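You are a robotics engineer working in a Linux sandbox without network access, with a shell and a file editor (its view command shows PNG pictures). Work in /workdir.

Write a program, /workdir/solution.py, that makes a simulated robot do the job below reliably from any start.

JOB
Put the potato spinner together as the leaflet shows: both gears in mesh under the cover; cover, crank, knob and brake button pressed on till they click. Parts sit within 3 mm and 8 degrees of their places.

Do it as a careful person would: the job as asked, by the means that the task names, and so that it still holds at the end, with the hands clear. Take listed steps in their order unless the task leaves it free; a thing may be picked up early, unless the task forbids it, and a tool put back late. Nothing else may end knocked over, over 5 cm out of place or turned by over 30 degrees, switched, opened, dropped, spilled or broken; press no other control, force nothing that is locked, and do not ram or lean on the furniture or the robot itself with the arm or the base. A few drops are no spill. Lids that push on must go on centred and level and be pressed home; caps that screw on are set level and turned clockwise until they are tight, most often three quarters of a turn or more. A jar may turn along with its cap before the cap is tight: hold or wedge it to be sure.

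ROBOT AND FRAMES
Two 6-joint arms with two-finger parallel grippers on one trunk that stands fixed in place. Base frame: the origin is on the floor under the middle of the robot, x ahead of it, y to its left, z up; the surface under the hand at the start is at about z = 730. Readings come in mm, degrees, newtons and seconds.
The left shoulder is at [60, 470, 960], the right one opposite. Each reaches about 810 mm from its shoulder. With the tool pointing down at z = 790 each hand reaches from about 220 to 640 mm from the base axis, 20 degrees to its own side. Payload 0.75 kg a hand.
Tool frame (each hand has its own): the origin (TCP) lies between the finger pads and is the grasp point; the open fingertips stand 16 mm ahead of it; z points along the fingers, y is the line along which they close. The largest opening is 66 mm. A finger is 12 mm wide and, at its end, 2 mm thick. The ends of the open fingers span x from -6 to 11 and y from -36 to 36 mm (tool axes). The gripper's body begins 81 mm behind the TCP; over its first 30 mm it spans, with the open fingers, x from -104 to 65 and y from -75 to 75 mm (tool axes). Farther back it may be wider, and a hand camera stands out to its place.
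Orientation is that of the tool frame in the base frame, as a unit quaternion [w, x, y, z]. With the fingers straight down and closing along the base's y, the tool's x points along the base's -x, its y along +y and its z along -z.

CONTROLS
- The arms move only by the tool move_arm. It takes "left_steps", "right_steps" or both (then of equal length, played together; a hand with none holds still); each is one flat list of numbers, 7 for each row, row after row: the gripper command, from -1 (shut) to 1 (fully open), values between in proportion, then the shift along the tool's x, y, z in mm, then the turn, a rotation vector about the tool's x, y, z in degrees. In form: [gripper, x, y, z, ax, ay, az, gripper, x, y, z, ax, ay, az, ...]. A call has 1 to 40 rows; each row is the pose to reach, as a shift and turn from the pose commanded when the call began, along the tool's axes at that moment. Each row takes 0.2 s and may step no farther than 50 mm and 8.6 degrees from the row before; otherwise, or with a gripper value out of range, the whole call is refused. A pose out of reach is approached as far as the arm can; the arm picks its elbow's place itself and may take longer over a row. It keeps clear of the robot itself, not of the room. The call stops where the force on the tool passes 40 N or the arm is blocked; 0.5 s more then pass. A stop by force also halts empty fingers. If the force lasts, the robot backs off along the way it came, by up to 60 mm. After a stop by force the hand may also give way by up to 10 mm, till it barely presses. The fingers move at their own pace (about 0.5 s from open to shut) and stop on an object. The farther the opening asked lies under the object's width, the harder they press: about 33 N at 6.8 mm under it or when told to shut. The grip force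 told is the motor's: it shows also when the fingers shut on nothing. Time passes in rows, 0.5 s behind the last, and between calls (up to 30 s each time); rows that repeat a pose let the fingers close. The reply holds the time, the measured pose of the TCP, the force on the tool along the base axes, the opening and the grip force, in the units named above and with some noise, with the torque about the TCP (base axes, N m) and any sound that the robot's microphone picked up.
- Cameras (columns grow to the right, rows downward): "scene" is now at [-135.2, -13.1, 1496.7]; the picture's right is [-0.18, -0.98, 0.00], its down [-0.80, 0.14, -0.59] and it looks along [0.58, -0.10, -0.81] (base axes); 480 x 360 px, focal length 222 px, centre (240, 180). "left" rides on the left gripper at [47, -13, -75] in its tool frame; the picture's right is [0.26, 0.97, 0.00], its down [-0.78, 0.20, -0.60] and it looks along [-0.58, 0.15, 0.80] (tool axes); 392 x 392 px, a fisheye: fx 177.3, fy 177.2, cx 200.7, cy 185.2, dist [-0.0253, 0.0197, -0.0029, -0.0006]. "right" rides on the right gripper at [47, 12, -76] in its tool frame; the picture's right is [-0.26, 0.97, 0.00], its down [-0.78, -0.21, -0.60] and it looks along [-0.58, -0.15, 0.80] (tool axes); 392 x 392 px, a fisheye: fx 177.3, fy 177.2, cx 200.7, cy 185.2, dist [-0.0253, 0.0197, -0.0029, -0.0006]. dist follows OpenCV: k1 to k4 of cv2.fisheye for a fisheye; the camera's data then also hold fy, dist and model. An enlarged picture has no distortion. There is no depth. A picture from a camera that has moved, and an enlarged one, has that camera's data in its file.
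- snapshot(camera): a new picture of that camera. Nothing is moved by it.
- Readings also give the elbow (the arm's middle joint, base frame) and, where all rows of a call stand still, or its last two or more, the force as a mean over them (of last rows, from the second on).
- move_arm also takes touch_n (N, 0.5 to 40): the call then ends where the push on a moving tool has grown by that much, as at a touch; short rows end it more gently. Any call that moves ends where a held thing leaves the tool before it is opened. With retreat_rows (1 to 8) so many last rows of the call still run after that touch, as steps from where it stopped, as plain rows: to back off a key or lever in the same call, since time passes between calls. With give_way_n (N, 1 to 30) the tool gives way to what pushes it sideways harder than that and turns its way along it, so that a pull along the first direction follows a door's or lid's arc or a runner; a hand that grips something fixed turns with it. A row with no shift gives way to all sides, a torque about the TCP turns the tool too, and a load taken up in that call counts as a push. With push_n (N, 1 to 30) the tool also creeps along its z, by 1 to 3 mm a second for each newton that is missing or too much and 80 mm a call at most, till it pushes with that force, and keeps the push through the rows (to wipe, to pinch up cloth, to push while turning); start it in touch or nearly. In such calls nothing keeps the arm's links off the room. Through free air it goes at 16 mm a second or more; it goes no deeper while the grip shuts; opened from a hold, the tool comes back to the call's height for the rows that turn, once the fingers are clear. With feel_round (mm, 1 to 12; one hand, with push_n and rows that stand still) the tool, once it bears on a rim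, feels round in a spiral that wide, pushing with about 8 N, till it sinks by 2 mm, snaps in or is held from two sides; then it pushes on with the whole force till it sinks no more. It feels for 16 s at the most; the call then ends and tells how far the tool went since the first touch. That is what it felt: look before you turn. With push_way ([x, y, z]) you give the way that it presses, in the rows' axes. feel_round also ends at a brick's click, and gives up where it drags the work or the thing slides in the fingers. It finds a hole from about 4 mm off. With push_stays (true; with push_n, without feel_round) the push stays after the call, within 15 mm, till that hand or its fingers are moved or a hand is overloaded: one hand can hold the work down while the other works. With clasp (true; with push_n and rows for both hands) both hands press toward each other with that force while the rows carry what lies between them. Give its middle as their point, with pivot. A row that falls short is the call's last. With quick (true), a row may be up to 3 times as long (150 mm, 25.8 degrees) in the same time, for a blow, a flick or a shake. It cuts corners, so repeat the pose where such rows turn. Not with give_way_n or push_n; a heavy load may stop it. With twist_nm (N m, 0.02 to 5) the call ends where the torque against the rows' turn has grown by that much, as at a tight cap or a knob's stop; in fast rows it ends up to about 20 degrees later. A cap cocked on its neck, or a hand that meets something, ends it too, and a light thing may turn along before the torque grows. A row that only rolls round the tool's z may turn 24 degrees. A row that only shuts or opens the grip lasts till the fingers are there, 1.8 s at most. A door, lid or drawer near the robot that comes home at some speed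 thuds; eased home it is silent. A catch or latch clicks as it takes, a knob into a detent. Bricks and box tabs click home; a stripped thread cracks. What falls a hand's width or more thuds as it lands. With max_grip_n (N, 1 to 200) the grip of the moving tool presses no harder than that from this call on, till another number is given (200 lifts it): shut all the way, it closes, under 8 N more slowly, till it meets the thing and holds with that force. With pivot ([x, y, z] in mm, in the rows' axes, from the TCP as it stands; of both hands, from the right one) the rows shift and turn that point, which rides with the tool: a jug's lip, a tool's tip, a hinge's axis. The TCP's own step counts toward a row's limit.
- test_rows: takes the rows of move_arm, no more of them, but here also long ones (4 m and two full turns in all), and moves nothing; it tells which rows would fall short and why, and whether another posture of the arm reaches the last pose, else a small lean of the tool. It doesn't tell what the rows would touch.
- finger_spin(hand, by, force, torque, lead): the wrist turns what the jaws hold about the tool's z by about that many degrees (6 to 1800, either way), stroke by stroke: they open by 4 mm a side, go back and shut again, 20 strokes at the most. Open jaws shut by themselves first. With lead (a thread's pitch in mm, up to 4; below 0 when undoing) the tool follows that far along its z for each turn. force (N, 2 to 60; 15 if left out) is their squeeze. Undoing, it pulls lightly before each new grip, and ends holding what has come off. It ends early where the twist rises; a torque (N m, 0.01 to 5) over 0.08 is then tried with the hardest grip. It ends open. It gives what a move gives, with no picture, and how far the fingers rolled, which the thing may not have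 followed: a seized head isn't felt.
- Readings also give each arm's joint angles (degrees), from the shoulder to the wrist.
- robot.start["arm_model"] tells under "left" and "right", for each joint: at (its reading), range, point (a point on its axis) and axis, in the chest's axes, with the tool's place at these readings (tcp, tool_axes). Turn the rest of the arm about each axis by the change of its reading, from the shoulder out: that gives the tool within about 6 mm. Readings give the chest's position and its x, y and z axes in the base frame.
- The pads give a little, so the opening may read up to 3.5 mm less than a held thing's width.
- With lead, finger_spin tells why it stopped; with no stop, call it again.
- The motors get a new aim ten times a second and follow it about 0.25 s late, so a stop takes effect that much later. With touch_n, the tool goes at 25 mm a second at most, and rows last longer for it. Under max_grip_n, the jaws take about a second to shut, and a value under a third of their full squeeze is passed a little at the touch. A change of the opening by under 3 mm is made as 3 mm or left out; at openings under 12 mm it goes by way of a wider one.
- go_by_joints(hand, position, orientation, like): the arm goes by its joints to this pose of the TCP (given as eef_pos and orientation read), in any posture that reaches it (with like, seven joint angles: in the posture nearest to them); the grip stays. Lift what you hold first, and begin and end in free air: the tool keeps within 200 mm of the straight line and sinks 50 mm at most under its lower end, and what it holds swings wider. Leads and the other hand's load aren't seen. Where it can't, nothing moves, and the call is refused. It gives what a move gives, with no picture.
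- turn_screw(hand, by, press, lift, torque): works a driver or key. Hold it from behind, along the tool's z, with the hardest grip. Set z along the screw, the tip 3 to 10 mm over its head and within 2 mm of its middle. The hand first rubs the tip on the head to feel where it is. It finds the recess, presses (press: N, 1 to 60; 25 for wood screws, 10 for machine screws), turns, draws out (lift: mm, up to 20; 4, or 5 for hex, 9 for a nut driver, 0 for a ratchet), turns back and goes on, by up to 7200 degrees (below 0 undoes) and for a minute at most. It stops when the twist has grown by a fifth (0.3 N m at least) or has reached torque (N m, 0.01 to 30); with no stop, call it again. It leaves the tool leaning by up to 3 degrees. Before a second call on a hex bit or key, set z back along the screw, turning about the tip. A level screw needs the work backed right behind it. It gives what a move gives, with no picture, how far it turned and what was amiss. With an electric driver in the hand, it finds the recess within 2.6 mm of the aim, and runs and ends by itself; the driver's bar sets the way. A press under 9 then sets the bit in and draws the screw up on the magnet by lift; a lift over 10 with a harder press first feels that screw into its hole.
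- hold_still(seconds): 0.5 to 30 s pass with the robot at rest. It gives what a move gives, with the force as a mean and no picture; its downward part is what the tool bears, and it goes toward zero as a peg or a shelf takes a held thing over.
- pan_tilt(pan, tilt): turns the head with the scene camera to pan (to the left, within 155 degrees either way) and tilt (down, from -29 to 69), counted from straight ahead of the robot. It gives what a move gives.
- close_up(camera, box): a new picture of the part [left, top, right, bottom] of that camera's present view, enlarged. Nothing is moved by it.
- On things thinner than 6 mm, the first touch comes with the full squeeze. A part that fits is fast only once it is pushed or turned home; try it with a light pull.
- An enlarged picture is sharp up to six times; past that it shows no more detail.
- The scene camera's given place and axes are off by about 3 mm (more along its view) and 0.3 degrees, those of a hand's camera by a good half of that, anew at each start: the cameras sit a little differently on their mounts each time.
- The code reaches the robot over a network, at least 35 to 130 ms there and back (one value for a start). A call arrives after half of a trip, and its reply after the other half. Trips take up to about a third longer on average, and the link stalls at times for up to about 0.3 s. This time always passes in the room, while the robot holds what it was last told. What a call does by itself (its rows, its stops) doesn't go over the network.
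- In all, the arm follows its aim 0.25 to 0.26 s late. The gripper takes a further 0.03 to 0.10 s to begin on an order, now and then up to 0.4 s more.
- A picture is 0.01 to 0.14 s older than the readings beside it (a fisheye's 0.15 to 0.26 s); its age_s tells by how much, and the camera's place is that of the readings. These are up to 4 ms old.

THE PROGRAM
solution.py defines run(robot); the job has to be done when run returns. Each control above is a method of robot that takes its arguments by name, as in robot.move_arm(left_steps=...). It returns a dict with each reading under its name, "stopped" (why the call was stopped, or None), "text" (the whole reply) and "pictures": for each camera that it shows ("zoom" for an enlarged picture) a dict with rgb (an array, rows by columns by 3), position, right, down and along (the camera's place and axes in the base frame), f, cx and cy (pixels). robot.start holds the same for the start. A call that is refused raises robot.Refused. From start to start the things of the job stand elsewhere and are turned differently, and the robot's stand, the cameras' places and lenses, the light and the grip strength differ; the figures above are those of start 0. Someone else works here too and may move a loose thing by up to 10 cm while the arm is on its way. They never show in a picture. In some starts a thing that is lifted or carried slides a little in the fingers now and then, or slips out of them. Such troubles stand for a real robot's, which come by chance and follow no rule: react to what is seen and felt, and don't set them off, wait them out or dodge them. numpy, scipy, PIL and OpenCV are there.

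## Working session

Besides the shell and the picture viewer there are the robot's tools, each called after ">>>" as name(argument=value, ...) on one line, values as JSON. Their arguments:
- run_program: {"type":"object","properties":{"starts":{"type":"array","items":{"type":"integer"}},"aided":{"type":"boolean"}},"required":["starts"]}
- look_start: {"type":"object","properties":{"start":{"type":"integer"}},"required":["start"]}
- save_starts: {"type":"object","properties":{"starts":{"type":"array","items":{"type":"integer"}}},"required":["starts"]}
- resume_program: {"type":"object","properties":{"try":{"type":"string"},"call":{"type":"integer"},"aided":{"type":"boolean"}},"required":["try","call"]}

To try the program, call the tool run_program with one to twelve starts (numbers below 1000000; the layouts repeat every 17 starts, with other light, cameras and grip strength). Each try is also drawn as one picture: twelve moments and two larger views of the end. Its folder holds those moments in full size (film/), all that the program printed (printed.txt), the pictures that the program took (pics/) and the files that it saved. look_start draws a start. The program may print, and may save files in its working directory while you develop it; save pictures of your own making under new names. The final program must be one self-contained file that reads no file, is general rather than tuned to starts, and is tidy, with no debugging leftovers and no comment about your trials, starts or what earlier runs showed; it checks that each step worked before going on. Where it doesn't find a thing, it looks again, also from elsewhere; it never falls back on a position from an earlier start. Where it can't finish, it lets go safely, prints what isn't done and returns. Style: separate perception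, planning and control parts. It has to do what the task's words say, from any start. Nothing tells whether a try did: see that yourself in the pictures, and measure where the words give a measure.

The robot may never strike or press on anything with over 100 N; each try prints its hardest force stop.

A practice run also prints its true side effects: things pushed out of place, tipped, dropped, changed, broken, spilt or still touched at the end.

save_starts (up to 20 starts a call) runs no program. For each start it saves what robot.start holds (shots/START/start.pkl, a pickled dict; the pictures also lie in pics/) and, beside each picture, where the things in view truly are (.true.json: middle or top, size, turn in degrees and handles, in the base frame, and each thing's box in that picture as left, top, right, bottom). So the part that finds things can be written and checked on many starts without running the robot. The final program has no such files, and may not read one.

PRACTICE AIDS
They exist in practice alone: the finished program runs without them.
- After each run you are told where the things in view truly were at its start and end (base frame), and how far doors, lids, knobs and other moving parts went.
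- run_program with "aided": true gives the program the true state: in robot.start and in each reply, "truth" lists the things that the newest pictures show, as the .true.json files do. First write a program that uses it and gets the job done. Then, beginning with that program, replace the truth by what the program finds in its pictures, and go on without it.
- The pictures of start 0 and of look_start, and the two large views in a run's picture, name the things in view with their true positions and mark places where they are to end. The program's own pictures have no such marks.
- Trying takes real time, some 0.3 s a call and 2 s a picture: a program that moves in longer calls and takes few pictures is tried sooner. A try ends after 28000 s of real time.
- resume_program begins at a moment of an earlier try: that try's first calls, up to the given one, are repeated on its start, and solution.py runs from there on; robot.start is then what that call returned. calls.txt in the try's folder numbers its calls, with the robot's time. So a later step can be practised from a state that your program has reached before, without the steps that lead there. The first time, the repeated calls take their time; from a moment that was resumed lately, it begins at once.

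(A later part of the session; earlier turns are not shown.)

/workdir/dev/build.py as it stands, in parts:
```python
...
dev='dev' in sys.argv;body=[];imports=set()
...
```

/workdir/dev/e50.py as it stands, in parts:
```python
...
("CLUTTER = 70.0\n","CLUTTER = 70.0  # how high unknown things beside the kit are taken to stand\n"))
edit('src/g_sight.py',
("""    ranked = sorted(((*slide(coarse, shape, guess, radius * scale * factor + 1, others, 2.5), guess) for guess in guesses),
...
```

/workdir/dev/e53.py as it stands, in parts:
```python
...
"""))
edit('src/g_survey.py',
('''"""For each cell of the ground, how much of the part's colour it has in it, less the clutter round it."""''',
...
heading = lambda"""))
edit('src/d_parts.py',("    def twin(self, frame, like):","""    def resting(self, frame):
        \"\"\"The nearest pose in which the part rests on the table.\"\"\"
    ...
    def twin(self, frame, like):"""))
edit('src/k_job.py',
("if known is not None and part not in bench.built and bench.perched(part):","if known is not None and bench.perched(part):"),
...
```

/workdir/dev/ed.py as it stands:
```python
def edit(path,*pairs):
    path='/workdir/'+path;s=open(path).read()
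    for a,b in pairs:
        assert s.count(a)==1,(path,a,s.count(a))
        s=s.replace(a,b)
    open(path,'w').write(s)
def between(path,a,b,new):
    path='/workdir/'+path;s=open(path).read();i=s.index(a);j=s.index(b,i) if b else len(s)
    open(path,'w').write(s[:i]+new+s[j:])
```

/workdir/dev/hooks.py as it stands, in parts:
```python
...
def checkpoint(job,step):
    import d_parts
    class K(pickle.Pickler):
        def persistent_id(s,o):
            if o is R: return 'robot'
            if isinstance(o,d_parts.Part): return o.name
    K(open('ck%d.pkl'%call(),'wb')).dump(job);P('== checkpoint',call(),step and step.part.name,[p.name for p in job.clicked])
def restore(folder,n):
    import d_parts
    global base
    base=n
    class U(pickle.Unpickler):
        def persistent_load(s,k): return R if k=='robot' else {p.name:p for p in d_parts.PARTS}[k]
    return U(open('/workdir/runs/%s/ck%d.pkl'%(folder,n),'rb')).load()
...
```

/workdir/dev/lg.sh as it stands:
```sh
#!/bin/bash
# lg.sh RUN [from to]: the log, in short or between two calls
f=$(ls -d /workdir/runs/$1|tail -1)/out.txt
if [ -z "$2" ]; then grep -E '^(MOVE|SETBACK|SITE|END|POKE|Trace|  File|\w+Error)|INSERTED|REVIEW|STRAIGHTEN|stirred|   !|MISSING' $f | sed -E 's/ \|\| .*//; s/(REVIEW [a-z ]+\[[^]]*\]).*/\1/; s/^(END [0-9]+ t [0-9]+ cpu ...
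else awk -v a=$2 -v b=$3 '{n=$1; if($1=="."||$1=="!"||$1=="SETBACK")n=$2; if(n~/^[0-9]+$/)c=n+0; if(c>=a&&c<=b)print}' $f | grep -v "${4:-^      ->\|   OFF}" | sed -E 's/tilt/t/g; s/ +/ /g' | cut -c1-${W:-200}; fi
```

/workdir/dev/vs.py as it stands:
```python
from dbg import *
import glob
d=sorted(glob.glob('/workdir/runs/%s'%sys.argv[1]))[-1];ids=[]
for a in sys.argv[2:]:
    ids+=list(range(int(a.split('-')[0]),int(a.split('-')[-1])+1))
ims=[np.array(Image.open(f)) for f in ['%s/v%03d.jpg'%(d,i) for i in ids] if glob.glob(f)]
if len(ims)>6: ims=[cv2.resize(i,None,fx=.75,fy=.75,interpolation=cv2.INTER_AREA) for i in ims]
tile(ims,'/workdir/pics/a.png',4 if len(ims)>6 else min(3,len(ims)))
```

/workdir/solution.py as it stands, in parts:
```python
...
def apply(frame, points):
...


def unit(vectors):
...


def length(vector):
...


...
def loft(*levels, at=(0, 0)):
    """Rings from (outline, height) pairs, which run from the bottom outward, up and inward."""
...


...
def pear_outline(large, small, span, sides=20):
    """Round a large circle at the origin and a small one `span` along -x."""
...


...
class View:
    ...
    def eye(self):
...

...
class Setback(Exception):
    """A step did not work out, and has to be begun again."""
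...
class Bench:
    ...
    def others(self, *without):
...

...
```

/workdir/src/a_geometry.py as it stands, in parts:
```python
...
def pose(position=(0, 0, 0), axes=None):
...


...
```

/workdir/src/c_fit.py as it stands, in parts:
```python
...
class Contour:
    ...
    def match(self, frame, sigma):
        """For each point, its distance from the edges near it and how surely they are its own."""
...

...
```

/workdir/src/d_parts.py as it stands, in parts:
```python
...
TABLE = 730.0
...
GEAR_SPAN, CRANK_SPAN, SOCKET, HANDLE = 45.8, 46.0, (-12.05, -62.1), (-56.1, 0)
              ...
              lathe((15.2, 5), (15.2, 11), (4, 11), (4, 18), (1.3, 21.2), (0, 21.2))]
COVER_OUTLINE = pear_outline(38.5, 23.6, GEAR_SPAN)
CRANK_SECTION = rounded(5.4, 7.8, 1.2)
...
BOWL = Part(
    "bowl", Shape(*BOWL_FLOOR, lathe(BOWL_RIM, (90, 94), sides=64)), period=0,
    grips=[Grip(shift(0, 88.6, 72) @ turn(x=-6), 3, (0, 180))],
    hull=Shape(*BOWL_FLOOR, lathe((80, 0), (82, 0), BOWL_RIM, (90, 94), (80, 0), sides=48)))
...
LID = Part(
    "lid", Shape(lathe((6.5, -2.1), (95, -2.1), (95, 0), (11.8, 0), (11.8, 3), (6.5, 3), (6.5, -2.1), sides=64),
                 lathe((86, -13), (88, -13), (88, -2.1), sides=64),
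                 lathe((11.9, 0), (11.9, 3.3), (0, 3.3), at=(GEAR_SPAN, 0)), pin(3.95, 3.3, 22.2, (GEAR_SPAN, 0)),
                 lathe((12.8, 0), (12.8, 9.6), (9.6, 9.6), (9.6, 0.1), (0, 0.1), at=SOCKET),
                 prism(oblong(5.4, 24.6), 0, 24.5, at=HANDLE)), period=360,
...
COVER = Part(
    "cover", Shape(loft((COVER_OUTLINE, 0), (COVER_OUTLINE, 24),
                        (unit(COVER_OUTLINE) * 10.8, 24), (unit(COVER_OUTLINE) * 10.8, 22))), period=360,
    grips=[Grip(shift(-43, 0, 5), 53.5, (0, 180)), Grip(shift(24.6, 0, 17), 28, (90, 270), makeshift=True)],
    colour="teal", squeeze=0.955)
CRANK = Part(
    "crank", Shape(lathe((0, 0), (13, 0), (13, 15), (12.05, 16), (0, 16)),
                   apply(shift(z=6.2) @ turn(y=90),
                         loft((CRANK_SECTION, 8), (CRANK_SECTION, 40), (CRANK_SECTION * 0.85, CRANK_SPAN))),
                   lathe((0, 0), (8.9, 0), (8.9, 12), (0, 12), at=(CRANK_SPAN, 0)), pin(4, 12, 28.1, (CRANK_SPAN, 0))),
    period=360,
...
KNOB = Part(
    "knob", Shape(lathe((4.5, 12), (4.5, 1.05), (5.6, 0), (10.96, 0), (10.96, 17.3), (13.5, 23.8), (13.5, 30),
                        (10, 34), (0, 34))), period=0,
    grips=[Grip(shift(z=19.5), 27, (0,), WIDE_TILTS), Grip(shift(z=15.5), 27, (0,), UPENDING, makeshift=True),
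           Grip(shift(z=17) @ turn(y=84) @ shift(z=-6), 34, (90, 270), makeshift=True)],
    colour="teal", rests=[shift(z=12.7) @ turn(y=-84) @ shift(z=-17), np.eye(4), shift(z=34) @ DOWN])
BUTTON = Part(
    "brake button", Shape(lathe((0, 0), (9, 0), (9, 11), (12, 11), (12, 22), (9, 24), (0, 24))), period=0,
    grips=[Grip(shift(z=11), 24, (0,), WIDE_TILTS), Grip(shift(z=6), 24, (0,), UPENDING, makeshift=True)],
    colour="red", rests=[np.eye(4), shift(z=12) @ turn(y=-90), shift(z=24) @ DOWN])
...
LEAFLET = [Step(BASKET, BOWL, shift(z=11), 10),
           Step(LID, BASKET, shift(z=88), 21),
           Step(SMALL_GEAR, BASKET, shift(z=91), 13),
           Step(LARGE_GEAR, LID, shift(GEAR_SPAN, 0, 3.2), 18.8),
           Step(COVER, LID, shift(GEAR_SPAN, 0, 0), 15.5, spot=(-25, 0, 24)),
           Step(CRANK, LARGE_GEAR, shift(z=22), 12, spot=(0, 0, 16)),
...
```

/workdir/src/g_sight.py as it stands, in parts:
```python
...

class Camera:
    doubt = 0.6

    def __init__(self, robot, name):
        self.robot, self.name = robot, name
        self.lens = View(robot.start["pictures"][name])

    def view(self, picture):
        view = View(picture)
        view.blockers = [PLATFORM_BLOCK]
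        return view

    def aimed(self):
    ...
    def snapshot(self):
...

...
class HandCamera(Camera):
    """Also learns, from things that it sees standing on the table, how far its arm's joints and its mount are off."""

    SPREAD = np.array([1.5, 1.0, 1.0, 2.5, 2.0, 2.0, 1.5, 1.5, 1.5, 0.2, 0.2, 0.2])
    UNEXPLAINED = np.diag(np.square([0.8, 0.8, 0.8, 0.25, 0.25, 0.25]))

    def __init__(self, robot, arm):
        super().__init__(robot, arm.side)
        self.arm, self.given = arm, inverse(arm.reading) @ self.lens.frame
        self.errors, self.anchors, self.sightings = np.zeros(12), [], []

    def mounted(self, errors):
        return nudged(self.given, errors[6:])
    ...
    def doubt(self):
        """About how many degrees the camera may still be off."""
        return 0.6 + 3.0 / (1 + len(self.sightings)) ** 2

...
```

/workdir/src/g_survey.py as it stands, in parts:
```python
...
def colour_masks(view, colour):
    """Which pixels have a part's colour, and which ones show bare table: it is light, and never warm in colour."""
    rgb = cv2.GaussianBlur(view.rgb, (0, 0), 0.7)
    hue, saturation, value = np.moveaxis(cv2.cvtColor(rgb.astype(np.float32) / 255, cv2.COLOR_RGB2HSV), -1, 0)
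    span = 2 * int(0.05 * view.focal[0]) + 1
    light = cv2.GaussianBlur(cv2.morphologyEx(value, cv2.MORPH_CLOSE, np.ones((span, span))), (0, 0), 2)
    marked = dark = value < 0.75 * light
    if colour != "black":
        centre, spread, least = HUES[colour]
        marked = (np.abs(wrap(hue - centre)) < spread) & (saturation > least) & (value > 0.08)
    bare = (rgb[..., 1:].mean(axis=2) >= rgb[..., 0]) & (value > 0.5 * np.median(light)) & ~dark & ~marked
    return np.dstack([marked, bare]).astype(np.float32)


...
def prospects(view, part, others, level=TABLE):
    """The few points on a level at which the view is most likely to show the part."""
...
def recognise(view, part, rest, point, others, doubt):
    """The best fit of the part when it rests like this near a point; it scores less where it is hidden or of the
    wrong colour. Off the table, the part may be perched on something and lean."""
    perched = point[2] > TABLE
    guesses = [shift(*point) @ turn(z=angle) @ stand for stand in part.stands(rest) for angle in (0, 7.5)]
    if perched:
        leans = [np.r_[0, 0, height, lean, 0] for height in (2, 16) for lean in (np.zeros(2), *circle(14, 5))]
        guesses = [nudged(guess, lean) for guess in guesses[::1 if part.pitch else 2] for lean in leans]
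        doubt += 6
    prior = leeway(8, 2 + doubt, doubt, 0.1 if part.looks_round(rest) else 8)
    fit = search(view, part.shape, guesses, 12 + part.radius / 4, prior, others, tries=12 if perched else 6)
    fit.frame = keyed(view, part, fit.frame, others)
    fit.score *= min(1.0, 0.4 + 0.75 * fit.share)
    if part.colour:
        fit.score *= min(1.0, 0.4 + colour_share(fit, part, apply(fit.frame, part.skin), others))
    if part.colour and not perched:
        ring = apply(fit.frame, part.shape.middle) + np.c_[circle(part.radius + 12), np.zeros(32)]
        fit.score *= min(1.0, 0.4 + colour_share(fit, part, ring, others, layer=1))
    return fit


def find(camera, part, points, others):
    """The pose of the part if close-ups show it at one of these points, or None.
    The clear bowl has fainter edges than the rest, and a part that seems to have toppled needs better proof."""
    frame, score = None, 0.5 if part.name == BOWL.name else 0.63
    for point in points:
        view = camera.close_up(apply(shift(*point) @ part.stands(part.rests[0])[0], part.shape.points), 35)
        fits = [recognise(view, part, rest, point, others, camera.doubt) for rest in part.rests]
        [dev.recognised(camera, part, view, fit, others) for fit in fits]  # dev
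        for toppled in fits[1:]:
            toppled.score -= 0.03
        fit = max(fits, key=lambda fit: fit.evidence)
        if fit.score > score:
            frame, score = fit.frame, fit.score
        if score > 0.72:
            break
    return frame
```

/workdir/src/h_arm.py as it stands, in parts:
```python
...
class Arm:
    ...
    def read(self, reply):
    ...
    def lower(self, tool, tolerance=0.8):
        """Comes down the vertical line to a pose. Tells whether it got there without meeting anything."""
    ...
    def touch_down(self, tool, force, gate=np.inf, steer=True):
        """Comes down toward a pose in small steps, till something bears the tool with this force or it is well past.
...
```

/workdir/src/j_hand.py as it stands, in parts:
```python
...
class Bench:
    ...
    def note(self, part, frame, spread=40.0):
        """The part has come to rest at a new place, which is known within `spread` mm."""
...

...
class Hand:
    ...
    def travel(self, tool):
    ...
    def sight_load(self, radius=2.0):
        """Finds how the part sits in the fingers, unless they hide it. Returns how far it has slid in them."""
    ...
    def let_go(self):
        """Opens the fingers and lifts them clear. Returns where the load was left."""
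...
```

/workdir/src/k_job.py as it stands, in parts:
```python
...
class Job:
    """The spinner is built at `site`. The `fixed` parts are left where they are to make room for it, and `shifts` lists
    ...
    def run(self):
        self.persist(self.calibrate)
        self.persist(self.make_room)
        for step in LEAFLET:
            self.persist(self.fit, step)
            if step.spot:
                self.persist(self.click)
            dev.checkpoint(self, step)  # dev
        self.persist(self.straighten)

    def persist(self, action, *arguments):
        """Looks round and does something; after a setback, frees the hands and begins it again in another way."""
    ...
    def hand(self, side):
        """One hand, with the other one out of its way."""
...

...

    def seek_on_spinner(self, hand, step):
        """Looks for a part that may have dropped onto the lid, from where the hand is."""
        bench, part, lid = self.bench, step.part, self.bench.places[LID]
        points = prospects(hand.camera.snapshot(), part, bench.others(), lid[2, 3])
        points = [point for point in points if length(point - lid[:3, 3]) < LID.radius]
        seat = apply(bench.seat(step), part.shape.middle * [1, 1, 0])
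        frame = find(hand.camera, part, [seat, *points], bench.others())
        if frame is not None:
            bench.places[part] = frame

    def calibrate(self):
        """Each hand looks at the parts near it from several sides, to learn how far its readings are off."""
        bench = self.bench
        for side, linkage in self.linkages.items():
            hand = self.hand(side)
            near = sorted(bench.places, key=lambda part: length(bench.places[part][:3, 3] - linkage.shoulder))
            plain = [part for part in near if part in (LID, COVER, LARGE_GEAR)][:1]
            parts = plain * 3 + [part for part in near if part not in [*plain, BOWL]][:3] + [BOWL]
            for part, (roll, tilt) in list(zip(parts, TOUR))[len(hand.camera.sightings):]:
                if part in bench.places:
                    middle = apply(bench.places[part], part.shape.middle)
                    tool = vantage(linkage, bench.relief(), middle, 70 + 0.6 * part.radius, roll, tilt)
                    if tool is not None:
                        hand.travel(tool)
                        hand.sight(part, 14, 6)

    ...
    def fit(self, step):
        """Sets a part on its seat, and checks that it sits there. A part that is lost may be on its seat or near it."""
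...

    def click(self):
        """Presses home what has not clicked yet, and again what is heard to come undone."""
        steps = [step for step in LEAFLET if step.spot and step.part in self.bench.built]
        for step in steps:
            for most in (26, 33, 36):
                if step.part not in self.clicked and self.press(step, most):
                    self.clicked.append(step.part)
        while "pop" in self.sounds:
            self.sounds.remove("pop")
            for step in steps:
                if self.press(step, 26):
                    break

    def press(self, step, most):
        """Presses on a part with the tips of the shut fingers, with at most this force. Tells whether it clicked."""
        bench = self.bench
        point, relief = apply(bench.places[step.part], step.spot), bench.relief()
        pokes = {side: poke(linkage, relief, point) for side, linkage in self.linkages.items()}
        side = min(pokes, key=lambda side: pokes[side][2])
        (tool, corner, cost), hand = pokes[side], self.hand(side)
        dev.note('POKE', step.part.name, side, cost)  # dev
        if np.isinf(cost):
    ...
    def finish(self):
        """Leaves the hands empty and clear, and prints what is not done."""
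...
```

```bash
cd /workdir; W=150 dev/lg.sh 045_start155 737 770 'key\|^      ->\|OFF' | head -50
```

```text
SETBACK 737 the crank has fallen out of the fingers || bowl [453, 10] y19 t0 z730 | basket [454, 10] y-100 t0 z740 | lid [455, 10] y80 t0 z816 | small
740 LOOK v169 t 915 cpu 63
741 scene recognise crank v170 score 0.27 n 27 share 0.19 [469.9 89.9 729.6] t [0.4 0.3] yaw 26.1
741 scene recognise crank v171 score 0.50 n 89 share 0.75 [460.1 85.2 742.9] t [-14.3 55.5] yaw -165.5
741 scene recognise crank v172 score 0.35 n 59 share 0.52 [441.3 79.2 743.7] t [-14.4 55.5] yaw 14.5
742 scene recognise crank v173 score 0.31 n 117 share 0.77 [ 328.5 -286.9 729.5] t [ 0.1 -0.3] yaw -9.8
742 scene recognise crank v174 score 0.34 n 77 share 0.67 [ 330.7 -282.2 743.2] t [-13.4 -55.7] yaw -13.5
742 scene recognise crank v175 score 0.17 n 94 share 0.79 [ 323.8 -313.2 742.9] t [18. 54.4] yaw -18.3
743 scene recognise crank v176 score 0.31 n 45 share 0.28 [390.4 9.6 729.8] t [ 0.4 -0.2] yaw -59.0
743 scene recognise crank v177 score 0.30 n 55 share 0.39 [404.1 13.9 742.5] t [-57. -6.1] yaw -83.9
743 scene recognise crank v178 score 0.44 n 80 share 0.65 [374.1 29.4 742.9] t [57.2 -2.8] yaw -92.8
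744 scene recognise crank v179 score 0.32 n 68 share 0.45 [425.1 78.2 730.1] t [-0.1 -0.1] yaw 20.9
744 scene recognise crank v180 score 0.46 n 57 share 0.50 [420.2 88.2 742.7] t [ 17.2 -54.7] yaw 17.4
744 scene recognise crank v181 score 0.42 n 83 share 0.72 [431.9 76.5 743.2] t [-21.1 53.3] yaw 21.5
 MISSING crank crank [438, 66] y86 t0 z853
747 l sight lid v182 score 0.55 n 1064 share 0.95 [456.7 10.1 829.2] t [-0.3 -0.3] yaw 79.7 d [ 2.4 -2.3 -0. 0.4 -1.1 -0.9]
748 l sight crank v183 score 0.24 n 526 share 1.00 [459.8 60.9 854.8] t [-1.2 -0.7] yaw 68.9 d [-5. 5.9 0.2 0.4 -0.1 -8.8]
 REVIEW crank [-5. 5.9 0.2 0.4 -0.1 -8.8] bowl [453, 10] y19 t0 z730 | basket [454, 10] y-100 t0 z740 | lid [455, 10] y80 t0 z816 | small gear [455, 1
750 left recognise crank v184 score 0.34 n 306 share 1.00 [438.4 45.5 855.4] t [-1.6 -0.5] yaw 28.9
750 left recognise crank v185 score 0.35 n 251 share 1.00 [432.1 72.3 869.3] t [ 55. -13.9] yaw 76.3
750 left recognise crank v186 score 0.34 n 159 share 0.70 [433.2 93.4 864.1] t [54.9 15.4] yaw -76.1
753 left recognise crank v187 score 0.11 n 33 share 0.25 [ 715.9 -178.8 729.3] t [0. 0.5] yaw 123.6
753 left recognise crank v188 score 0.14 n 27 share 0.21 [ 698.2 -168.4 743. ] t [53.6 20.1] yaw 110.6
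753 left recognise crank v189 score 0.14 n 86 share 0.70 [ 759.7 -170.9 743.4] t [-38.2 -42.7] yaw 138.2
754 left recognise crank v190 score 0.37 n 106 share 1.00 [ 443.9 -490.6 729.6] t [ 0.4 -0.4] yaw 94.5
754 left recognise crank v191 score 0.36 n 84 share 0.79 [ 426.1 -481.9 742.6] t [ 27. -50.5] yaw 28.2
754 left recognise crank v192 score 0.44 n 102 share 1.00 [ 472.5 -487.2 742.6] t [-55.5 -14.4] yaw 104.5
755 left recognise crank v193 score 0.24 n 221 share 0.75 [453.3 76.4 730.8] t [-0.1 -0.1] yaw -172.1
755 left recognise crank v194 score 0.20 n 105 share 0.51 [418.8 36.2 742.5] t [47.8 31.6] yaw 123.4
755 left recognise crank v195 score 0.24 n 244 share 1.00 [448.9 119.9 742.3] t [ 21.3 -53.2] yaw -158.2
756 left recognise crank v196 score 0.08 n 34 share 0.23 [ 715.7 -178.4 729.6] t [-0.3 -0.2] yaw -145.2
756 left recognise crank v197 score 0.08 n 48 share 0.35 [ 726.7 -229.5 740.2] t [23.1 52.4] yaw 156.2
756 left recognise crank v198 score 0.14 n 39 share 0.31 [ 713.9 -177.1 742.7] t [ 24. -52.] yaw -155.2
759 left recognise crank v199 score 0.54 n 108 share 0.68 [ 314.9 -419.7 728.6] t [-0.1 -0.7] yaw -69.6
759 left recognise crank v200 score 0.47 n 127 share 1.00 [ 338.4 -493.6 742.9] t [56.7 8.2] yaw 98.2
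759 left recognise crank v201 score 0.39 n 136 share 1.00 [ 353.8 -490.3 743.5] t [-56.9 -6.5] yaw 96.5
760 left recognise crank v202 score 0.39 n 124 share 0.76 [756.6 -4.8 729.8] t [-0.3 0.5] yaw -177.1
760 left recognise crank v203 score 0.23 n 110 share 0.72 [709.5 -14. 740.6] t [56.9 6.8] yaw 96.9
760 left recognise crank v204 score 0.36 n 77 share 0.71 [728.3 -16.7 742. ] t [17.5 54.6] yaw -17.8
761 left recognise crank v205 score 0.26 n 144 share 1.00 [ 447.1 -492.3 730.7] t [ 0.2 -0.3] yaw 114.1
761 left recognise crank v206 score 0.54 n 127 share 1.00 [ 455.8 -438. 743.7] t [-45.3 -35.1] yaw -52.2
761 left recognise crank v207 score 0.51 n 132 share 1.00 [ 475.9 -489.2 742.3] t [-54.7 -17.2] yaw 107.5
762 left recognise crank v208 score 0.24 n 163 share 0.77 [ 367. -273.8 730.8] t [0.1 0.1] yaw -64.5
762 left recognise crank v209 score 0.22 n 158 share 0.89 [ 372.8 -286.2 743.9] t [-43.2 -37.6] yaw -49.0
762 left recognise crank v210 score 0.18 n 126 share 0.72 [ 357.8 -290.3 741.4] t [57.2 -2.3] yaw -92.3
766 right recognise crank v211 score 0.43 n 163 share 1.00 [ 453.2 -476.5 727.6] t [0.3 0. ] yaw 100.0
766 right recognise crank v212 score 0.46 n 146 share 1.00 [ 456.2 -487. 741. ] t [52.7 22.5] yaw 113.1
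766 right recognise crank v213 score 0.51 n 137 share 1.00 [ 431.7 -446.4 744. ] t [46. 34.2] yaw -53.4
767 right recognise crank v214 score 0.30 n 48 share 0.25 [611.9 226.7 727.2] t [ 0.5 -0.2] yaw 90.9
767 right recognise crank v215 score 0.14 n 44 share 0.21 [612. 271.7 738.3] t [-56.9 -6.8] yaw -83.2
```

```bash
cd /workdir/dev; python vs.py 045_start155 169 171 182 183 184 193
```

```text
(no output)
```

View /workdir/pics/a.png

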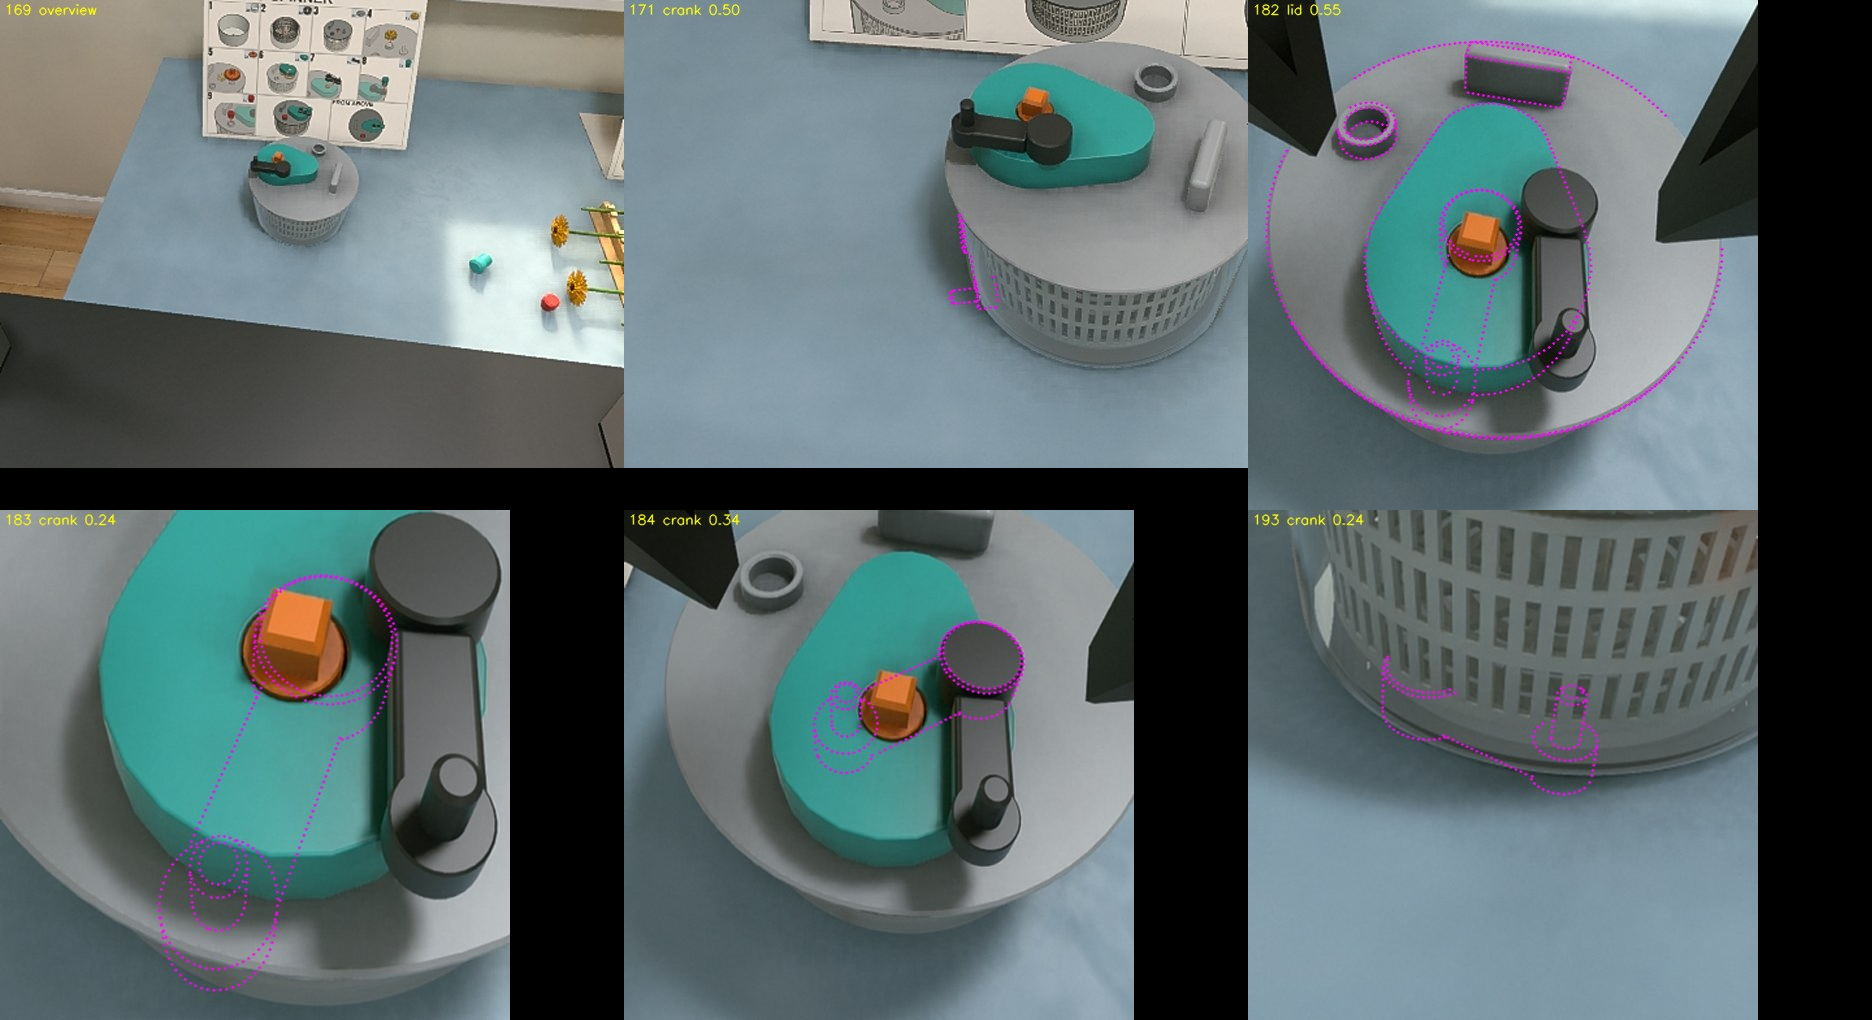

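```bash
cd /workdir; cat > dev/t47.py <<'E'
import glob,re,collections,numpy as np
# all recognitions >= 0.6 of coloured parts, judged by the next truth printed for that part
out=collections.defaultdict(list)
for d in sorted(glob.glob('/workdir/runs/0[34]*_start*')):
    if d[-12:].find('045')<0 and '/041' not in d and '/038' not in d: continue
    L=open(d+'/out.txt').read().split('\n');rec=collections.defaultdict(list)
    for i,l in enumerate(L):
        m=re.match(r'(\d+) (\w+) recognise (.*?) v\d+ score ([\d.]+) n (\d+) share ([\d.]+) \[ *([-\d.]+) +([-\d.]+) +([-\d.]+)',l)
        if m and m[3] not in('lid','bowl','basket') and int(m[1])>25: rec[m[1],m[2],m[3]].append((float(m[4]),int(m[5]),float(m[7]),float(m[8]),float(m[9]),i,float(m[6])))
    for (c,cam,p),v in rec.items():
        s,n,x,y,z,i,sh=max(v)
        if s<0.58: continue
        verdict='?'
        for l in L[i:]:
            m=re.match(r'\d+ \w sight %s v\d+ score ([\d.]+) n \d+ share [\d.]+ \[ *([-\d.]+) +([-\d.]+)'%p,l)
            if m and np.hypot(float(m[2])-x,float(m[3])-y)<30: verdict='T' if float(m[1])>0.55 else 'F';break
        if verdict=='?' and y<-400: verdict='F'
        out['scene' if cam=='scene' else 'hand',verdict].append((s,n,p[:7],int(z>790),sh))
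for k in sorted(out):
    v=sorted(out[k]);print(k,len(v),'median',v[len(v)//2][0]);print('   ',v[:22] if k[1]=='T' else v[::-1][:14])
E
python dev/t47.py; sed -n 1,75p src/c_fit.py
```

```text
('hand', '?') 31 median 0.8
    [(0.85, 229, 'brake b', 0, 1.0), (0.84, 229, 'brake b', 0, 1.0), (0.84, 227, 'brake b', 0, 1.0), (0.84, 167, 'knob', 0, 1.0), (0.84, 162, 'knob', 0, 1.0), (0.84, 143, 'knob', 0, 0.85), (0.83, 175, 'knob', 0, 1.0), (0.82, 300, 'small g', 0, 1.0), (0.82, 294, 'small g', 0, 1.0), (0.82, 229, 'brake b', 0, 1.0), (0.82, 224, 'brake b', 0, 1.0), (0.81, 469, 'small g', 0, 1.0), (0.81, 219, 'brake b', 0, 1.0), (0.81, 165, 'knob', 0, 1.0)]
('hand', 'F') 16 median 0.64
    [(0.85, 10, 'crank', 0, 1.0), (0.71, 23, 'cover', 0, 1.0), (0.71, 9, 'crank', 0, 1.0), (0.71, 8, 'crank', 0, 1.0), (0.7, 26, 'crank', 0, 1.0), (0.66, 28, 'crank', 0, 1.0), (0.64, 389, 'small g', 0, 1.0), (0.64, 303, 'small g', 0, 1.0), (0.64, 267, 'small g', 0, 1.0), (0.64, 22, 'crank', 0, 1.0), (0.64, 14, 'small g', 0, 1.0), (0.63, 333, 'small g', 0, 1.0), (0.63, 294, 'small g', 0, 1.0), (0.61, 394, 'small g', 0, 0.91)]
('hand', 'T') 45 median 0.75
    [(0.58, 250, 'cover', 0, 1.0), (0.58, 439, 'small g', 0, 1.0), (0.59, 446, 'small g', 0, 1.0), (0.6, 127, 'small g', 0, 0.46), (0.6, 442, 'small g', 0, 1.0), (0.6, 482, 'small g', 0, 1.0), (0.61, 437, 'small g', 0, 1.0), (0.61, 538, 'small g', 0, 1.0), (0.62, 399, 'small g', 0, 1.0), (0.62, 418, 'small g', 0, 1.0), (0.63, 323, 'cover', 1, 0.97), (0.63, 538, 'small g', 0, 1.0), (0.64, 80, 'small g', 0, 1.0), (0.64, 441, 'small g', 0, 1.0), (0.68, 248, 'crank', 0, 1.0), (0.7, 319, 'cover', 1, 0.95), (0.71, 314, 'cover', 1, 0.94), (0.72, 257, 'small g', 0, 0.71), (0.74, 227, 'cover', 0, 1.0), (0.75, 219, 'brake b', 1, 0.92), (0.75, 306, 'cover',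 1, 0.95), (0.75, 306, 'crank', 0, 1.0)]
('scene', '?') 99 median 0.79
    [(0.84, 141, 'crank', 0, 1.0), (0.84, 141, 'crank', 0, 1.0), (0.84, 87, 'brake b', 0, 1.0), (0.83, 141, 'crank', 0, 1.0), (0.83, 141, 'crank', 0, 1.0), (0.83, 141, 'crank', 0, 1.0), (0.83, 141, 'crank', 0, 1.0), (0.83, 141, 'crank', 0, 1.0), (0.83, 141, 'crank', 0, 1.0), (0.83, 141, 'crank', 0, 1.0), (0.82, 198, 'cover', 0, 1.0), (0.82, 197, 'cover', 0, 1.0), (0.82, 141, 'crank', 0, 1.0), (0.82, 141, 'crank', 0, 1.0)]
('scene', 'F') 49 median 0.61
    [(0.67, 134, 'small g', 0, 1.0), (0.67, 100, 'crank', 0, 1.0), (0.66, 173, 'small g', 0, 1.0), (0.65, 248, 'small g', 0, 1.0), (0.65, 245, 'small g', 0, 1.0), (0.65, 180, 'small g', 0, 1.0), (0.65, 99, 'crank', 0, 1.0), (0.65, 98, 'crank', 0, 1.0), (0.64, 248, 'small g', 0, 1.0), (0.64, 245, 'small g', 0, 1.0), (0.64, 245, 'small g', 0, 1.0), (0.64, 99, 'crank', 0, 1.0), (0.63, 98, 'crank', 0, 1.0), (0.63, 98, 'crank', 0, 1.0)]
('scene', 'T') 159 median 0.78
    [(0.59, 90, 'brake b', 0, 1.0), (0.59, 90, 'brake b', 0, 1.0), (0.59, 90, 'brake b', 0, 1.0), (0.59, 90, 'brake b', 0, 1.0), (0.59, 90, 'brake b', 0, 1.0), (0.6, 90, 'brake b', 0, 1.0), (0.6, 163, 'small g', 0, 1.0), (0.61, 92, 'brake b', 0, 1.0), (0.61, 163, 'small g', 0, 1.0), (0.64, 182, 'small g', 0, 1.0), (0.64, 197, 'cover', 0, 1.0), (0.65, 194, 'cover', 0, 1.0), (0.72, 163, 'crank', 0, 1.0), (0.73, 77, 'brake b', 0, 1.0), (0.73, 163, 'crank', 0, 1.0), (0.73, 163, 'crank', 0, 1.0), (0.74, 97, 'brake b', 0, 1.0), (0.74, 163, 'crank', 0, 1.0), (0.75, 103, 'brake b', 0, 1.0), (0.75, 163, 'crank', 0, 1.0), (0.75, 163, 'crank', 0, 1.0), (0.75, 163, 'crank', 0, 1.0)]
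from b_shapes import *
import copy
# ============================================================================
# Perception: pictures, and fitting shapes to their edges
# ============================================================================

PIXEL_CENTRE = 0.5
FAINT_EDGE = 4.0  # a step in tone that is as likely grain as an edge


def tones_of(rgb):
    return cv2.GaussianBlur(np.sqrt(rgb.astype(np.float32) + 6) * 20, (0, 0), 0.7)


class View:
    """A picture with its camera's lens and pose."""

    def __init__(self, picture, frame=None):
        self.rgb = np.ascontiguousarray(picture["rgb"], np.uint8)
        self.focal = np.array([picture["f"], picture.get("fy", picture["f"])], float)
        self.centre = np.array([picture["cx"], picture["cy"]], float)
        self.distortion = picture.get("dist") if picture.get("model") == "fisheye" else None
        self.size = np.array(self.rgb.shape[1::-1])
        self.frame = camera_frame(picture) if frame is None else frame
        self.tones, self.maps, self.blockers = tones_of(self.rgb), None, []

    @property
    def eye(self):
        return self.frame[:3, 3]

    def scale_at(self, point):
        """Pixels for each mm."""
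        return self.focal[0] / length(point - self.eye)

    def shrunk(self, factor):
        small = copy.copy(self)
        small.size = np.round(self.size * factor).astype(int)
        small.focal, small.centre = self.focal * small.size / self.size, self.centre * small.size / self.size
        small.rgb = cv2.resize(self.rgb, tuple(small.size), interpolation=cv2.INTER_AREA)
        small.tones, small.maps = tones_of(small.rgb), None
        return small

    def _bend(self, angle):
        k = self.distortion
        return angle * (1 + angle ** 2 * (k[0] + angle ** 2 * (k[1] + angle ** 2 * (k[2] + angle ** 2 * k[3]))))

    def project(self, points):
        local = (np.asarray(points, float) - self.eye) @ self.frame[:3, :3]
        if self.distortion is None:
            flat = local[..., :2] / np.maximum(local[..., 2:], 1e-3)
        else:
            radius = np.linalg.norm(local[..., :2], axis=-1, keepdims=True) + 1e-9
            flat = local[..., :2] / radius * self._bend(np.minimum(np.arctan2(radius, local[..., 2:]), 1.5))
        return flat * self.focal + self.centre - PIXEL_CENTRE

    def rays(self, pixels):
        flat = (np.asarray(pixels, float) + PIXEL_CENTRE - self.centre) / self.focal
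        if self.distortion is None:
            depth = np.ones_like(flat[..., :1])
        else:
            radius = np.linalg.norm(flat, axis=-1, keepdims=True) + 1e-9
            angle = radius.copy()
            for _ in range(6):
                angle += radius - self._bend(np.minimum(angle, 1.5))
            flat, depth = flat / radius * np.sin(angle), np.cos(angle)
        return unit(np.concatenate([flat, depth], axis=-1)) @ self.frame[:3, :3].T

    def on_level(self, pixels, height):
        rays = self.rays(pixels)
        return self.eye + rays * (height - self.eye[2]) / np.minimum(rays[..., 2:], -1e-3)

    def shows(self, pixels, margin=3):
        inside = np.all((pixels > margin) & (pixels < self.size - 1 - margin), axis=-1)
        if self.distortion is not None:
            inside &= np.linalg.norm(pixels - self.centre, axis=-1) < self.focal[0] - margin
```

```bash
cd /workdir; cat dev/ed.py; cat dev/build.py; grep -E "TODO|DROPPED|checkpoint" runs/045_start148/out.txt runs/045_start155/out.txt runs/045_start147/out.txt | cut -c1-120; cat dev/s_flip.py
```

```text
def edit(path,*pairs):
    path='/workdir/'+path;s=open(path).read()
    for a,b in pairs:
        assert s.count(a)==1,(path,a,s.count(a))
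        s=s.replace(a,b)
    open(path,'w').write(s)
def between(path,a,b,new):
    path='/workdir/'+path;s=open(path).read();i=s.index(a);j=s.index(b,i) if b else len(s)
    open(path,'w').write(s[:i]+new+s[j:])
"build.py [dev]: concatenates src into solution.py; with 'dev' the logging lines stay in"
import re,sys
ORDER='a_geometry d0_rig b_shapes d_parts c_fit g_sight g_survey e_linkage f_space i_plan h_arm j_hand k_job'.split()
import os
dev='dev' in sys.argv;body=[];imports=set()
for n in ORDER:
    if not os.path.exists('/workdir/src/%s.py'%n):continue
    lines=[]
    for l in open('/workdir/src/%s.py'%n).read().split('\n'):
        if re.match(r'from [a-z]0?_\w+ import \*',l) or l.startswith('import hooks'):continue
        if re.match(r'(import|from) ',l):imports.add(l);continue
        if l.endswith('# dev') and not dev:continue
        lines.append(l)
    body.append('\n'.join(lines).strip('\n'))
std=sorted(i for i in imports if i.split()[1] in('re','copy','itertools','contextlib'));rest=sorted(imports-set(std),key=lambda l:(l.startswith('from'),l))
head=open('/workdir/src/header.txt').read()+'\n'+'\n'.join(std)+'\n\n'+'\n'.join(rest)+'\n\n'
text=head+'\n\n\n'.join(body)+'\n'
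if dev:
    text='import os;os.environ["OMP_NUM_THREADS"]=os.environ["OPENBLAS_NUM_THREADS"]="1"\n'+text+'''
import sys,types;sys.path.insert(0,'/workdir/dev');cv2.setNumThreads(1)
_m=types.ModuleType('whole');_m.__dict__.update(globals())
for _n in %r+['whole']:sys.modules[_n]=_m
for _v in list(globals().values()):
    if isinstance(_v,type) and _v.__module__==__name__:_v.__module__='whole'
import hooks as dev,rec,traceback
_run=run
def run(robot):
    dev.R=rec.Rec(robot)
    try:%s
    except Exception:rec.P(traceback.format_exc());raise
    finally:dev.close()
'''%(ORDER,'exec(open(%r).read(),globals())'%os.path.abspath(sys.argv[2]) if len(sys.argv)>2 else '_run(dev.R)')
open('/workdir/solution.py','w').write(text)
runs/045_start148/out.txt:   ! TODO set()
runs/045_start148/out.txt:== checkpoint 273 basket []
runs/045_start148/out.txt:== checkpoint 350 lid []
runs/045_start148/out.txt:== checkpoint 421 small gear []
runs/045_start148/out.txt:== checkpoint 490 large gear []
runs/045_start148/out.txt:== checkpoint 646 cover ['cover']
runs/045_start148/out.txt:== checkpoint 756 crank ['cover', 'crank']
runs/045_start148/out.txt:== checkpoint 1033 knob ['cover', 'crank', 'knob']
runs/045_start148/out.txt:== checkpoint 1121 brake button ['cover', 'crank', 'knob', 'brake button']
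runs/045_start155/out.txt:   ! TODO {'large gear', 'cover', 'crank', 'brake button'}
runs/045_start155/out.txt:== checkpoint 235 basket []
runs/045_start155/out.txt:== checkpoint 313 lid []
runs/045_start155/out.txt:== checkpoint 385 small gear []
runs/045_start155/out.txt:   ! DROPPED large gear [-34.   2.] 61
runs/045_start155/out.txt:== checkpoint 503 large gear []
runs/045_start155/out.txt:   ! DROPPED cover [-24.  21.] 50
runs/045_start155/out.txt:== checkpoint 697 cover ['cover']
runs/045_start155/out.txt:   ! DROPPED crank [-12. -21.] 55
runs/045_start147/out.txt:   ! TODO {'cover', 'large gear'}
runs/045_start147/out.txt:== checkpoint 271 basket []
runs/045_start147/out.txt:== checkpoint 354 lid []
runs/045_start147/out.txt:== checkpoint 434 small gear []
runs/045_start147/out.txt:   ! DROPPED large gear [-7. -2.] 47
runs/045_start147/out.txt:== checkpoint 592 large gear []
runs/045_start147/out.txt:   ! DROPPED cover [-8. 29.] 67
runs/045_start147/out.txt:== checkpoint 785 cover ['cover']
runs/045_start147/out.txt:== checkpoint 889 crank ['cover', 'crank']
runs/045_start147/out.txt:== checkpoint 1046 knob ['cover', 'crank', 'knob']
runs/045_start147/out.txt:== checkpoint 1120 brake button ['cover', 'crank', 'knob', 'brake button']
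job=dev.restore('037_start114',320);job.shifts=[];job.straight=False
b=job.bench;part=SMALL_GEAR
was=[g.makeshift for g in part.grips];_stops=free_stops
for g in part.grips:g.makeshift=False
free_stops=lambda L,rel,p,fr,n:_stops(L,rel,p,DOWN,n+6)
def put():
    hand,goal=job.fetch(part,lambda:shift(480,130,TABLE)@turn(z=15)@part.rests[1]);hand.set_down(goal);dev.note('   ! PUT',dev.truths([part]))
job.persist(put)
free_stops=_stops
for g,w in zip(part.grips,was):g.makeshift=w
job.free_hands();b.forget(part);dev.checkpoint(job,None)
job.persist(job.fit,LEAFLET[2]);job.free_hands()
```

```bash
cd /workdir; cp -r src src_045; cd dev; cat > e54.py <<'E'
from ed import *
edit('src/g_sight.py',
('''class Camera:
    doubt = 0.6
''','''class Camera:
    """`doubt` is about how many degrees it is off. Other things of a part's colour score less than `proof` in it."""

    doubt, proof = 0.6, 0.7
'''),
('''    SPREAD = np.array([1.5, 1.0, 1.0, 2.5, 2.0, 2.0, 1.5, 1.5, 1.5, 0.2, 0.2, 0.2])
''','''    proof = 0.63
    SPREAD = np.array([1.5, 1.0, 1.0, 2.5, 2.0, 2.0, 1.5, 1.5, 1.5, 0.2, 0.2, 0.2])
'''),
('''        """About how many degrees the camera may still be off."""
''',''))
edit('src/g_survey.py',
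('''    span = 2 * int(0.05 * view.focal[0]) + 1
''','''    span = 2 * int(38 * view.focal[0] / (view.eye[2] - TABLE)) + 1
'''),
('''it scores less where it is hidden or of the
    wrong colour.''','''it scores less where it is hidden, far off or of
    the wrong colour.'''),
('''min(1.0, 0.4 + 0.75 * fit.share)''','''min(1.0, 0.4 + 0.75 * fit.share, 0.4 + fit.count / 80)'''),
('''0.5 if part.name == BOWL.name else 0.63
''','''camera.proof if part.colour else 0.5 if part.name == BOWL.name else 0.63
'''))
between('src/k_job.py','    def seek_on_spinner','    def calibrate','''    def seek_on_spinner(self, hand, step):
        """Looks for a part that may have dropped onto the lid or the cover, from where the hand is."""
        bench, part, view, lid = self.bench, step.part, hand.camera.snapshot(), self.bench.places[LID][:3, 3]
        levels = [lid[2] + COVER_HEIGHT, lid[2]] if COVER in bench.built else [lid[2]]
        points = [point for level in levels for point in prospects(view, part, bench.others(), level)
                  if length((point - lid)[:2]) < LID.radius]
        seat = apply(bench.seat(step), part.shape.middle * [1, 1, 0])
        frame = find(hand.camera, part, [*points, seat], bench.others())
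        if frame is not None:
            bench.places[part] = frame

''')
between('src/k_job.py','    def click(self)','    def press','''    def click(self, step):
        """Presses a part home, and again what is heard to come undone. If it does not click, it has to be set anew."""
        if step.part not in self.bench.built:
            self.fit(step)
        if step.part not in self.clicked:
            if not any(self.press(step, most) for most in (26, 33, 36)):
                self.bench.built.remove(step.part)
                raise Setback("the %s does not click" % step.part.name)
            self.clicked.append(step.part)
        while "pop" in self.sounds:
            self.sounds.remove("pop")
            for earlier in LEAFLET:
                if earlier.spot and earlier.part in self.clicked and self.press(earlier, 26):
                    break

''')
edit('src/k_job.py',('self.persist(self.click)','self.persist(self.click, step)'))
edit('src/d_parts.py',
('''COVER_OUTLINE = pear_outline(38.5, 23.6, GEAR_SPAN)''','''COVER_OUTLINE, COVER_HEIGHT = pear_outline(38.5, 23.6, GEAR_SPAN), 24.0'''),
('''loft((COVER_OUTLINE, 0), (COVER_OUTLINE, 24),
                        (unit(COVER_OUTLINE) * 10.8, 24), (unit(COVER_OUTLINE) * 10.8, 22))), period=360,''',
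'''loft((COVER_OUTLINE, 0), (COVER_OUTLINE, COVER_HEIGHT), (unit(COVER_OUTLINE) * 10.8, COVER_HEIGHT),
                        (unit(COVER_OUTLINE) * 10.8, COVER_HEIGHT - 2))), period=360,'''),
('spot=(-25, 0, 24)','spot=(-25, 0, COVER_HEIGHT)'))
E
python e54.py; cd ..; python dev/build.py; python dev/lint.py | grep -v ^unused; awk 'length>120' solution.py; grep -n "POKE\|snap" runs/038_start127/out.txt | head; grep -n "POKE\|snap\|pop" runs/038_start131/out.txt | cut -c1-120
```

```text
undefined self top
attrs never read []
long [] False 2035
348:POKE cover right 0.2984454833457127
362:POKE cover right 0.3536673823492105
375:   ! 791 r [423. -23. 871.] F [ 5.  7. 24.] heard: snap
431:POKE crank right 0.21658532677611136
445:   ! 942 r [433. -44. 889.] F [ 3.  2. 22.] heard: snap
504:POKE knob right 0.2876303510541848
515:   ! 1049 r [459. -79. 917.] F [ 1. -8. 13.] heard: snap
928:   ! 1870 r [353.  -5. 857.] F [2. 2. 8.] heard: snap
384:POKE cover right 0.12984424373312636
396:   ! 789 r [371. -28. 872.] F [-1.  1. 22.] heard: snap
454:POKE crank right 0.07253026453427965
467:   ! 936 r [345. -24. 888.] F [-2. -4. 23.] heard: snap
511:POKE knob right 0.12817543995628336
525:POKE knob right 0.12002241229281946
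541:POKE knob right 0.1277452558015634
552:   ! 1097 r [302.  -7. 918.] F [-8.  5. 19.] heard: snap
616:   ! 1228 l [421.  27. 858.] F [-8.  8. -1.] heard: snap
```

```bash
cd /workdir; cat > dev/s_top.py <<'E'
job=dev.restore('045_start148',646)
todo={CRANK:(0,-27,24),KNOB:(-46,0,24),BUTTON:(-30,40,0)};deaf={CRANK:3,KNOB:3}
ins,prs=Job.insert,Job.press
def insert(self,hand,step,like):
    part=step.part
    if part in todo:
        arm=hand.arm;seat=self.bench.seat(step,like);at=apply(self.bench.places[COVER],todo.pop(part));at[2]=829+(24 if at[2]>840 else 0)
        goal=pose(at,seat[:3,:3]);hand.travel(hand.goal(goal,40));hand.sight_load();arm.lower(hand.goal(goal,8),2.0);arm.touch_down(hand.goal(goal),2.0)
        hand.let_go();dev.note('   ! LEFT',part.name,at.round());raise Setback('test')
    ins(self,hand,step,like)
def press(self,step,most):
    if deaf.get(step.part): deaf[step.part]-=1;return False
    return prs(self,step,most)
Job.insert,Job.press=insert,press
ATTEMPTS=4
try:
    for step in LEAFLET[5:]:
        job.persist(job.fit,step);job.persist(job.click,step);dev.checkpoint(job,step)
    job.persist(job.straighten)
except Stuck as r: print('stuck',r)
job.finish()
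E
python dev/build.py dev dev/s_top.py
```

```text
(no output)
```

>>> resume_program(try="045_start148", call=646, aided=true)

```text
start 148: the program ran to its end; ended at 1854 s after 819 calls; force stops 0; side effects: none; picture: runs/046_start148/film.png
truly, at the start (base frame, mm): spinner bowl middle [494.0, 43.0, 777.0], turned -16.0 degrees; spinner basket middle [541.0, 292.0, 782.0], turned -173.0 degrees; spinner lid middle [547.0, -232.0, 749.0], turned -11.0 degrees; small gear middle [250.0, 91.0, 738.0], turned 13.0 degrees; large gear middle [273.0, 229.0, 747.0], turned -75.0 degrees; gear cover middle [280.0, 346.0, 742.0], turned -150.0 degrees; spinner crank middle [316.0, -205.0, 744.0], turned 37.0 degrees; crank knob middle [316.0, 7.0, 743.0], turned -144.0 degrees; brake button middle [306.0, 114.0, 742.0], turned 27.0 degrees; yellow silk gerbera middle [385.0, -462.0, 759.0], turned 106.0 degrees; yellow silk gerbera middle [495.0, -462.0, 759.0], turned 106.0 degrees
truly, at the end (base frame, mm): spinner bowl middle [362.0, -40.0, 777.0], turned -67.0 degrees; spinner basket middle [362.0, -41.0, 793.0], turned 76.0 degrees; spinner lid middle [363.0, -40.0, 835.0], turned 154.0 degrees; gear cover middle [336.0, -27.0, 841.0], turned 156.0 degrees; spinner crank middle [303.0, -10.0, 868.0], turned 151.0 degrees; crank knob middle [280.0, 2.0, 882.0], turned 36.0 degrees; brake button middle [401.0, 10.0, 841.0], turned -106.0 degrees; yellow silk gerbera middle [330.0, -522.0, 759.0], turned -74.0 degrees; yellow silk gerbera middle [385.0, -462.0, 759.0], turned 106.0 degrees; yellow silk gerbera middle [440.0, -522.0, 759.0], turned -74.0 degrees; wooden flower rest middle [440.0, -492.0, 746.0], turned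 -90.0 degrees; yellow silk gerbera middle [495.0, -462.0, 759.0], turned 106.0 degrees; yellow silk gerbera middle [550.0, -522.0, 759.0], turned -74.0 degrees; marble foot middle [450.0, -735.0, 745.0], turned 0.0 degrees
Setback: test.
Setback: the crank is nowhere to be seen.
Setback: the crank does not click.
Setback: test.
Setback: the knob does not click.
Setback: test.
The spinner is together.
```

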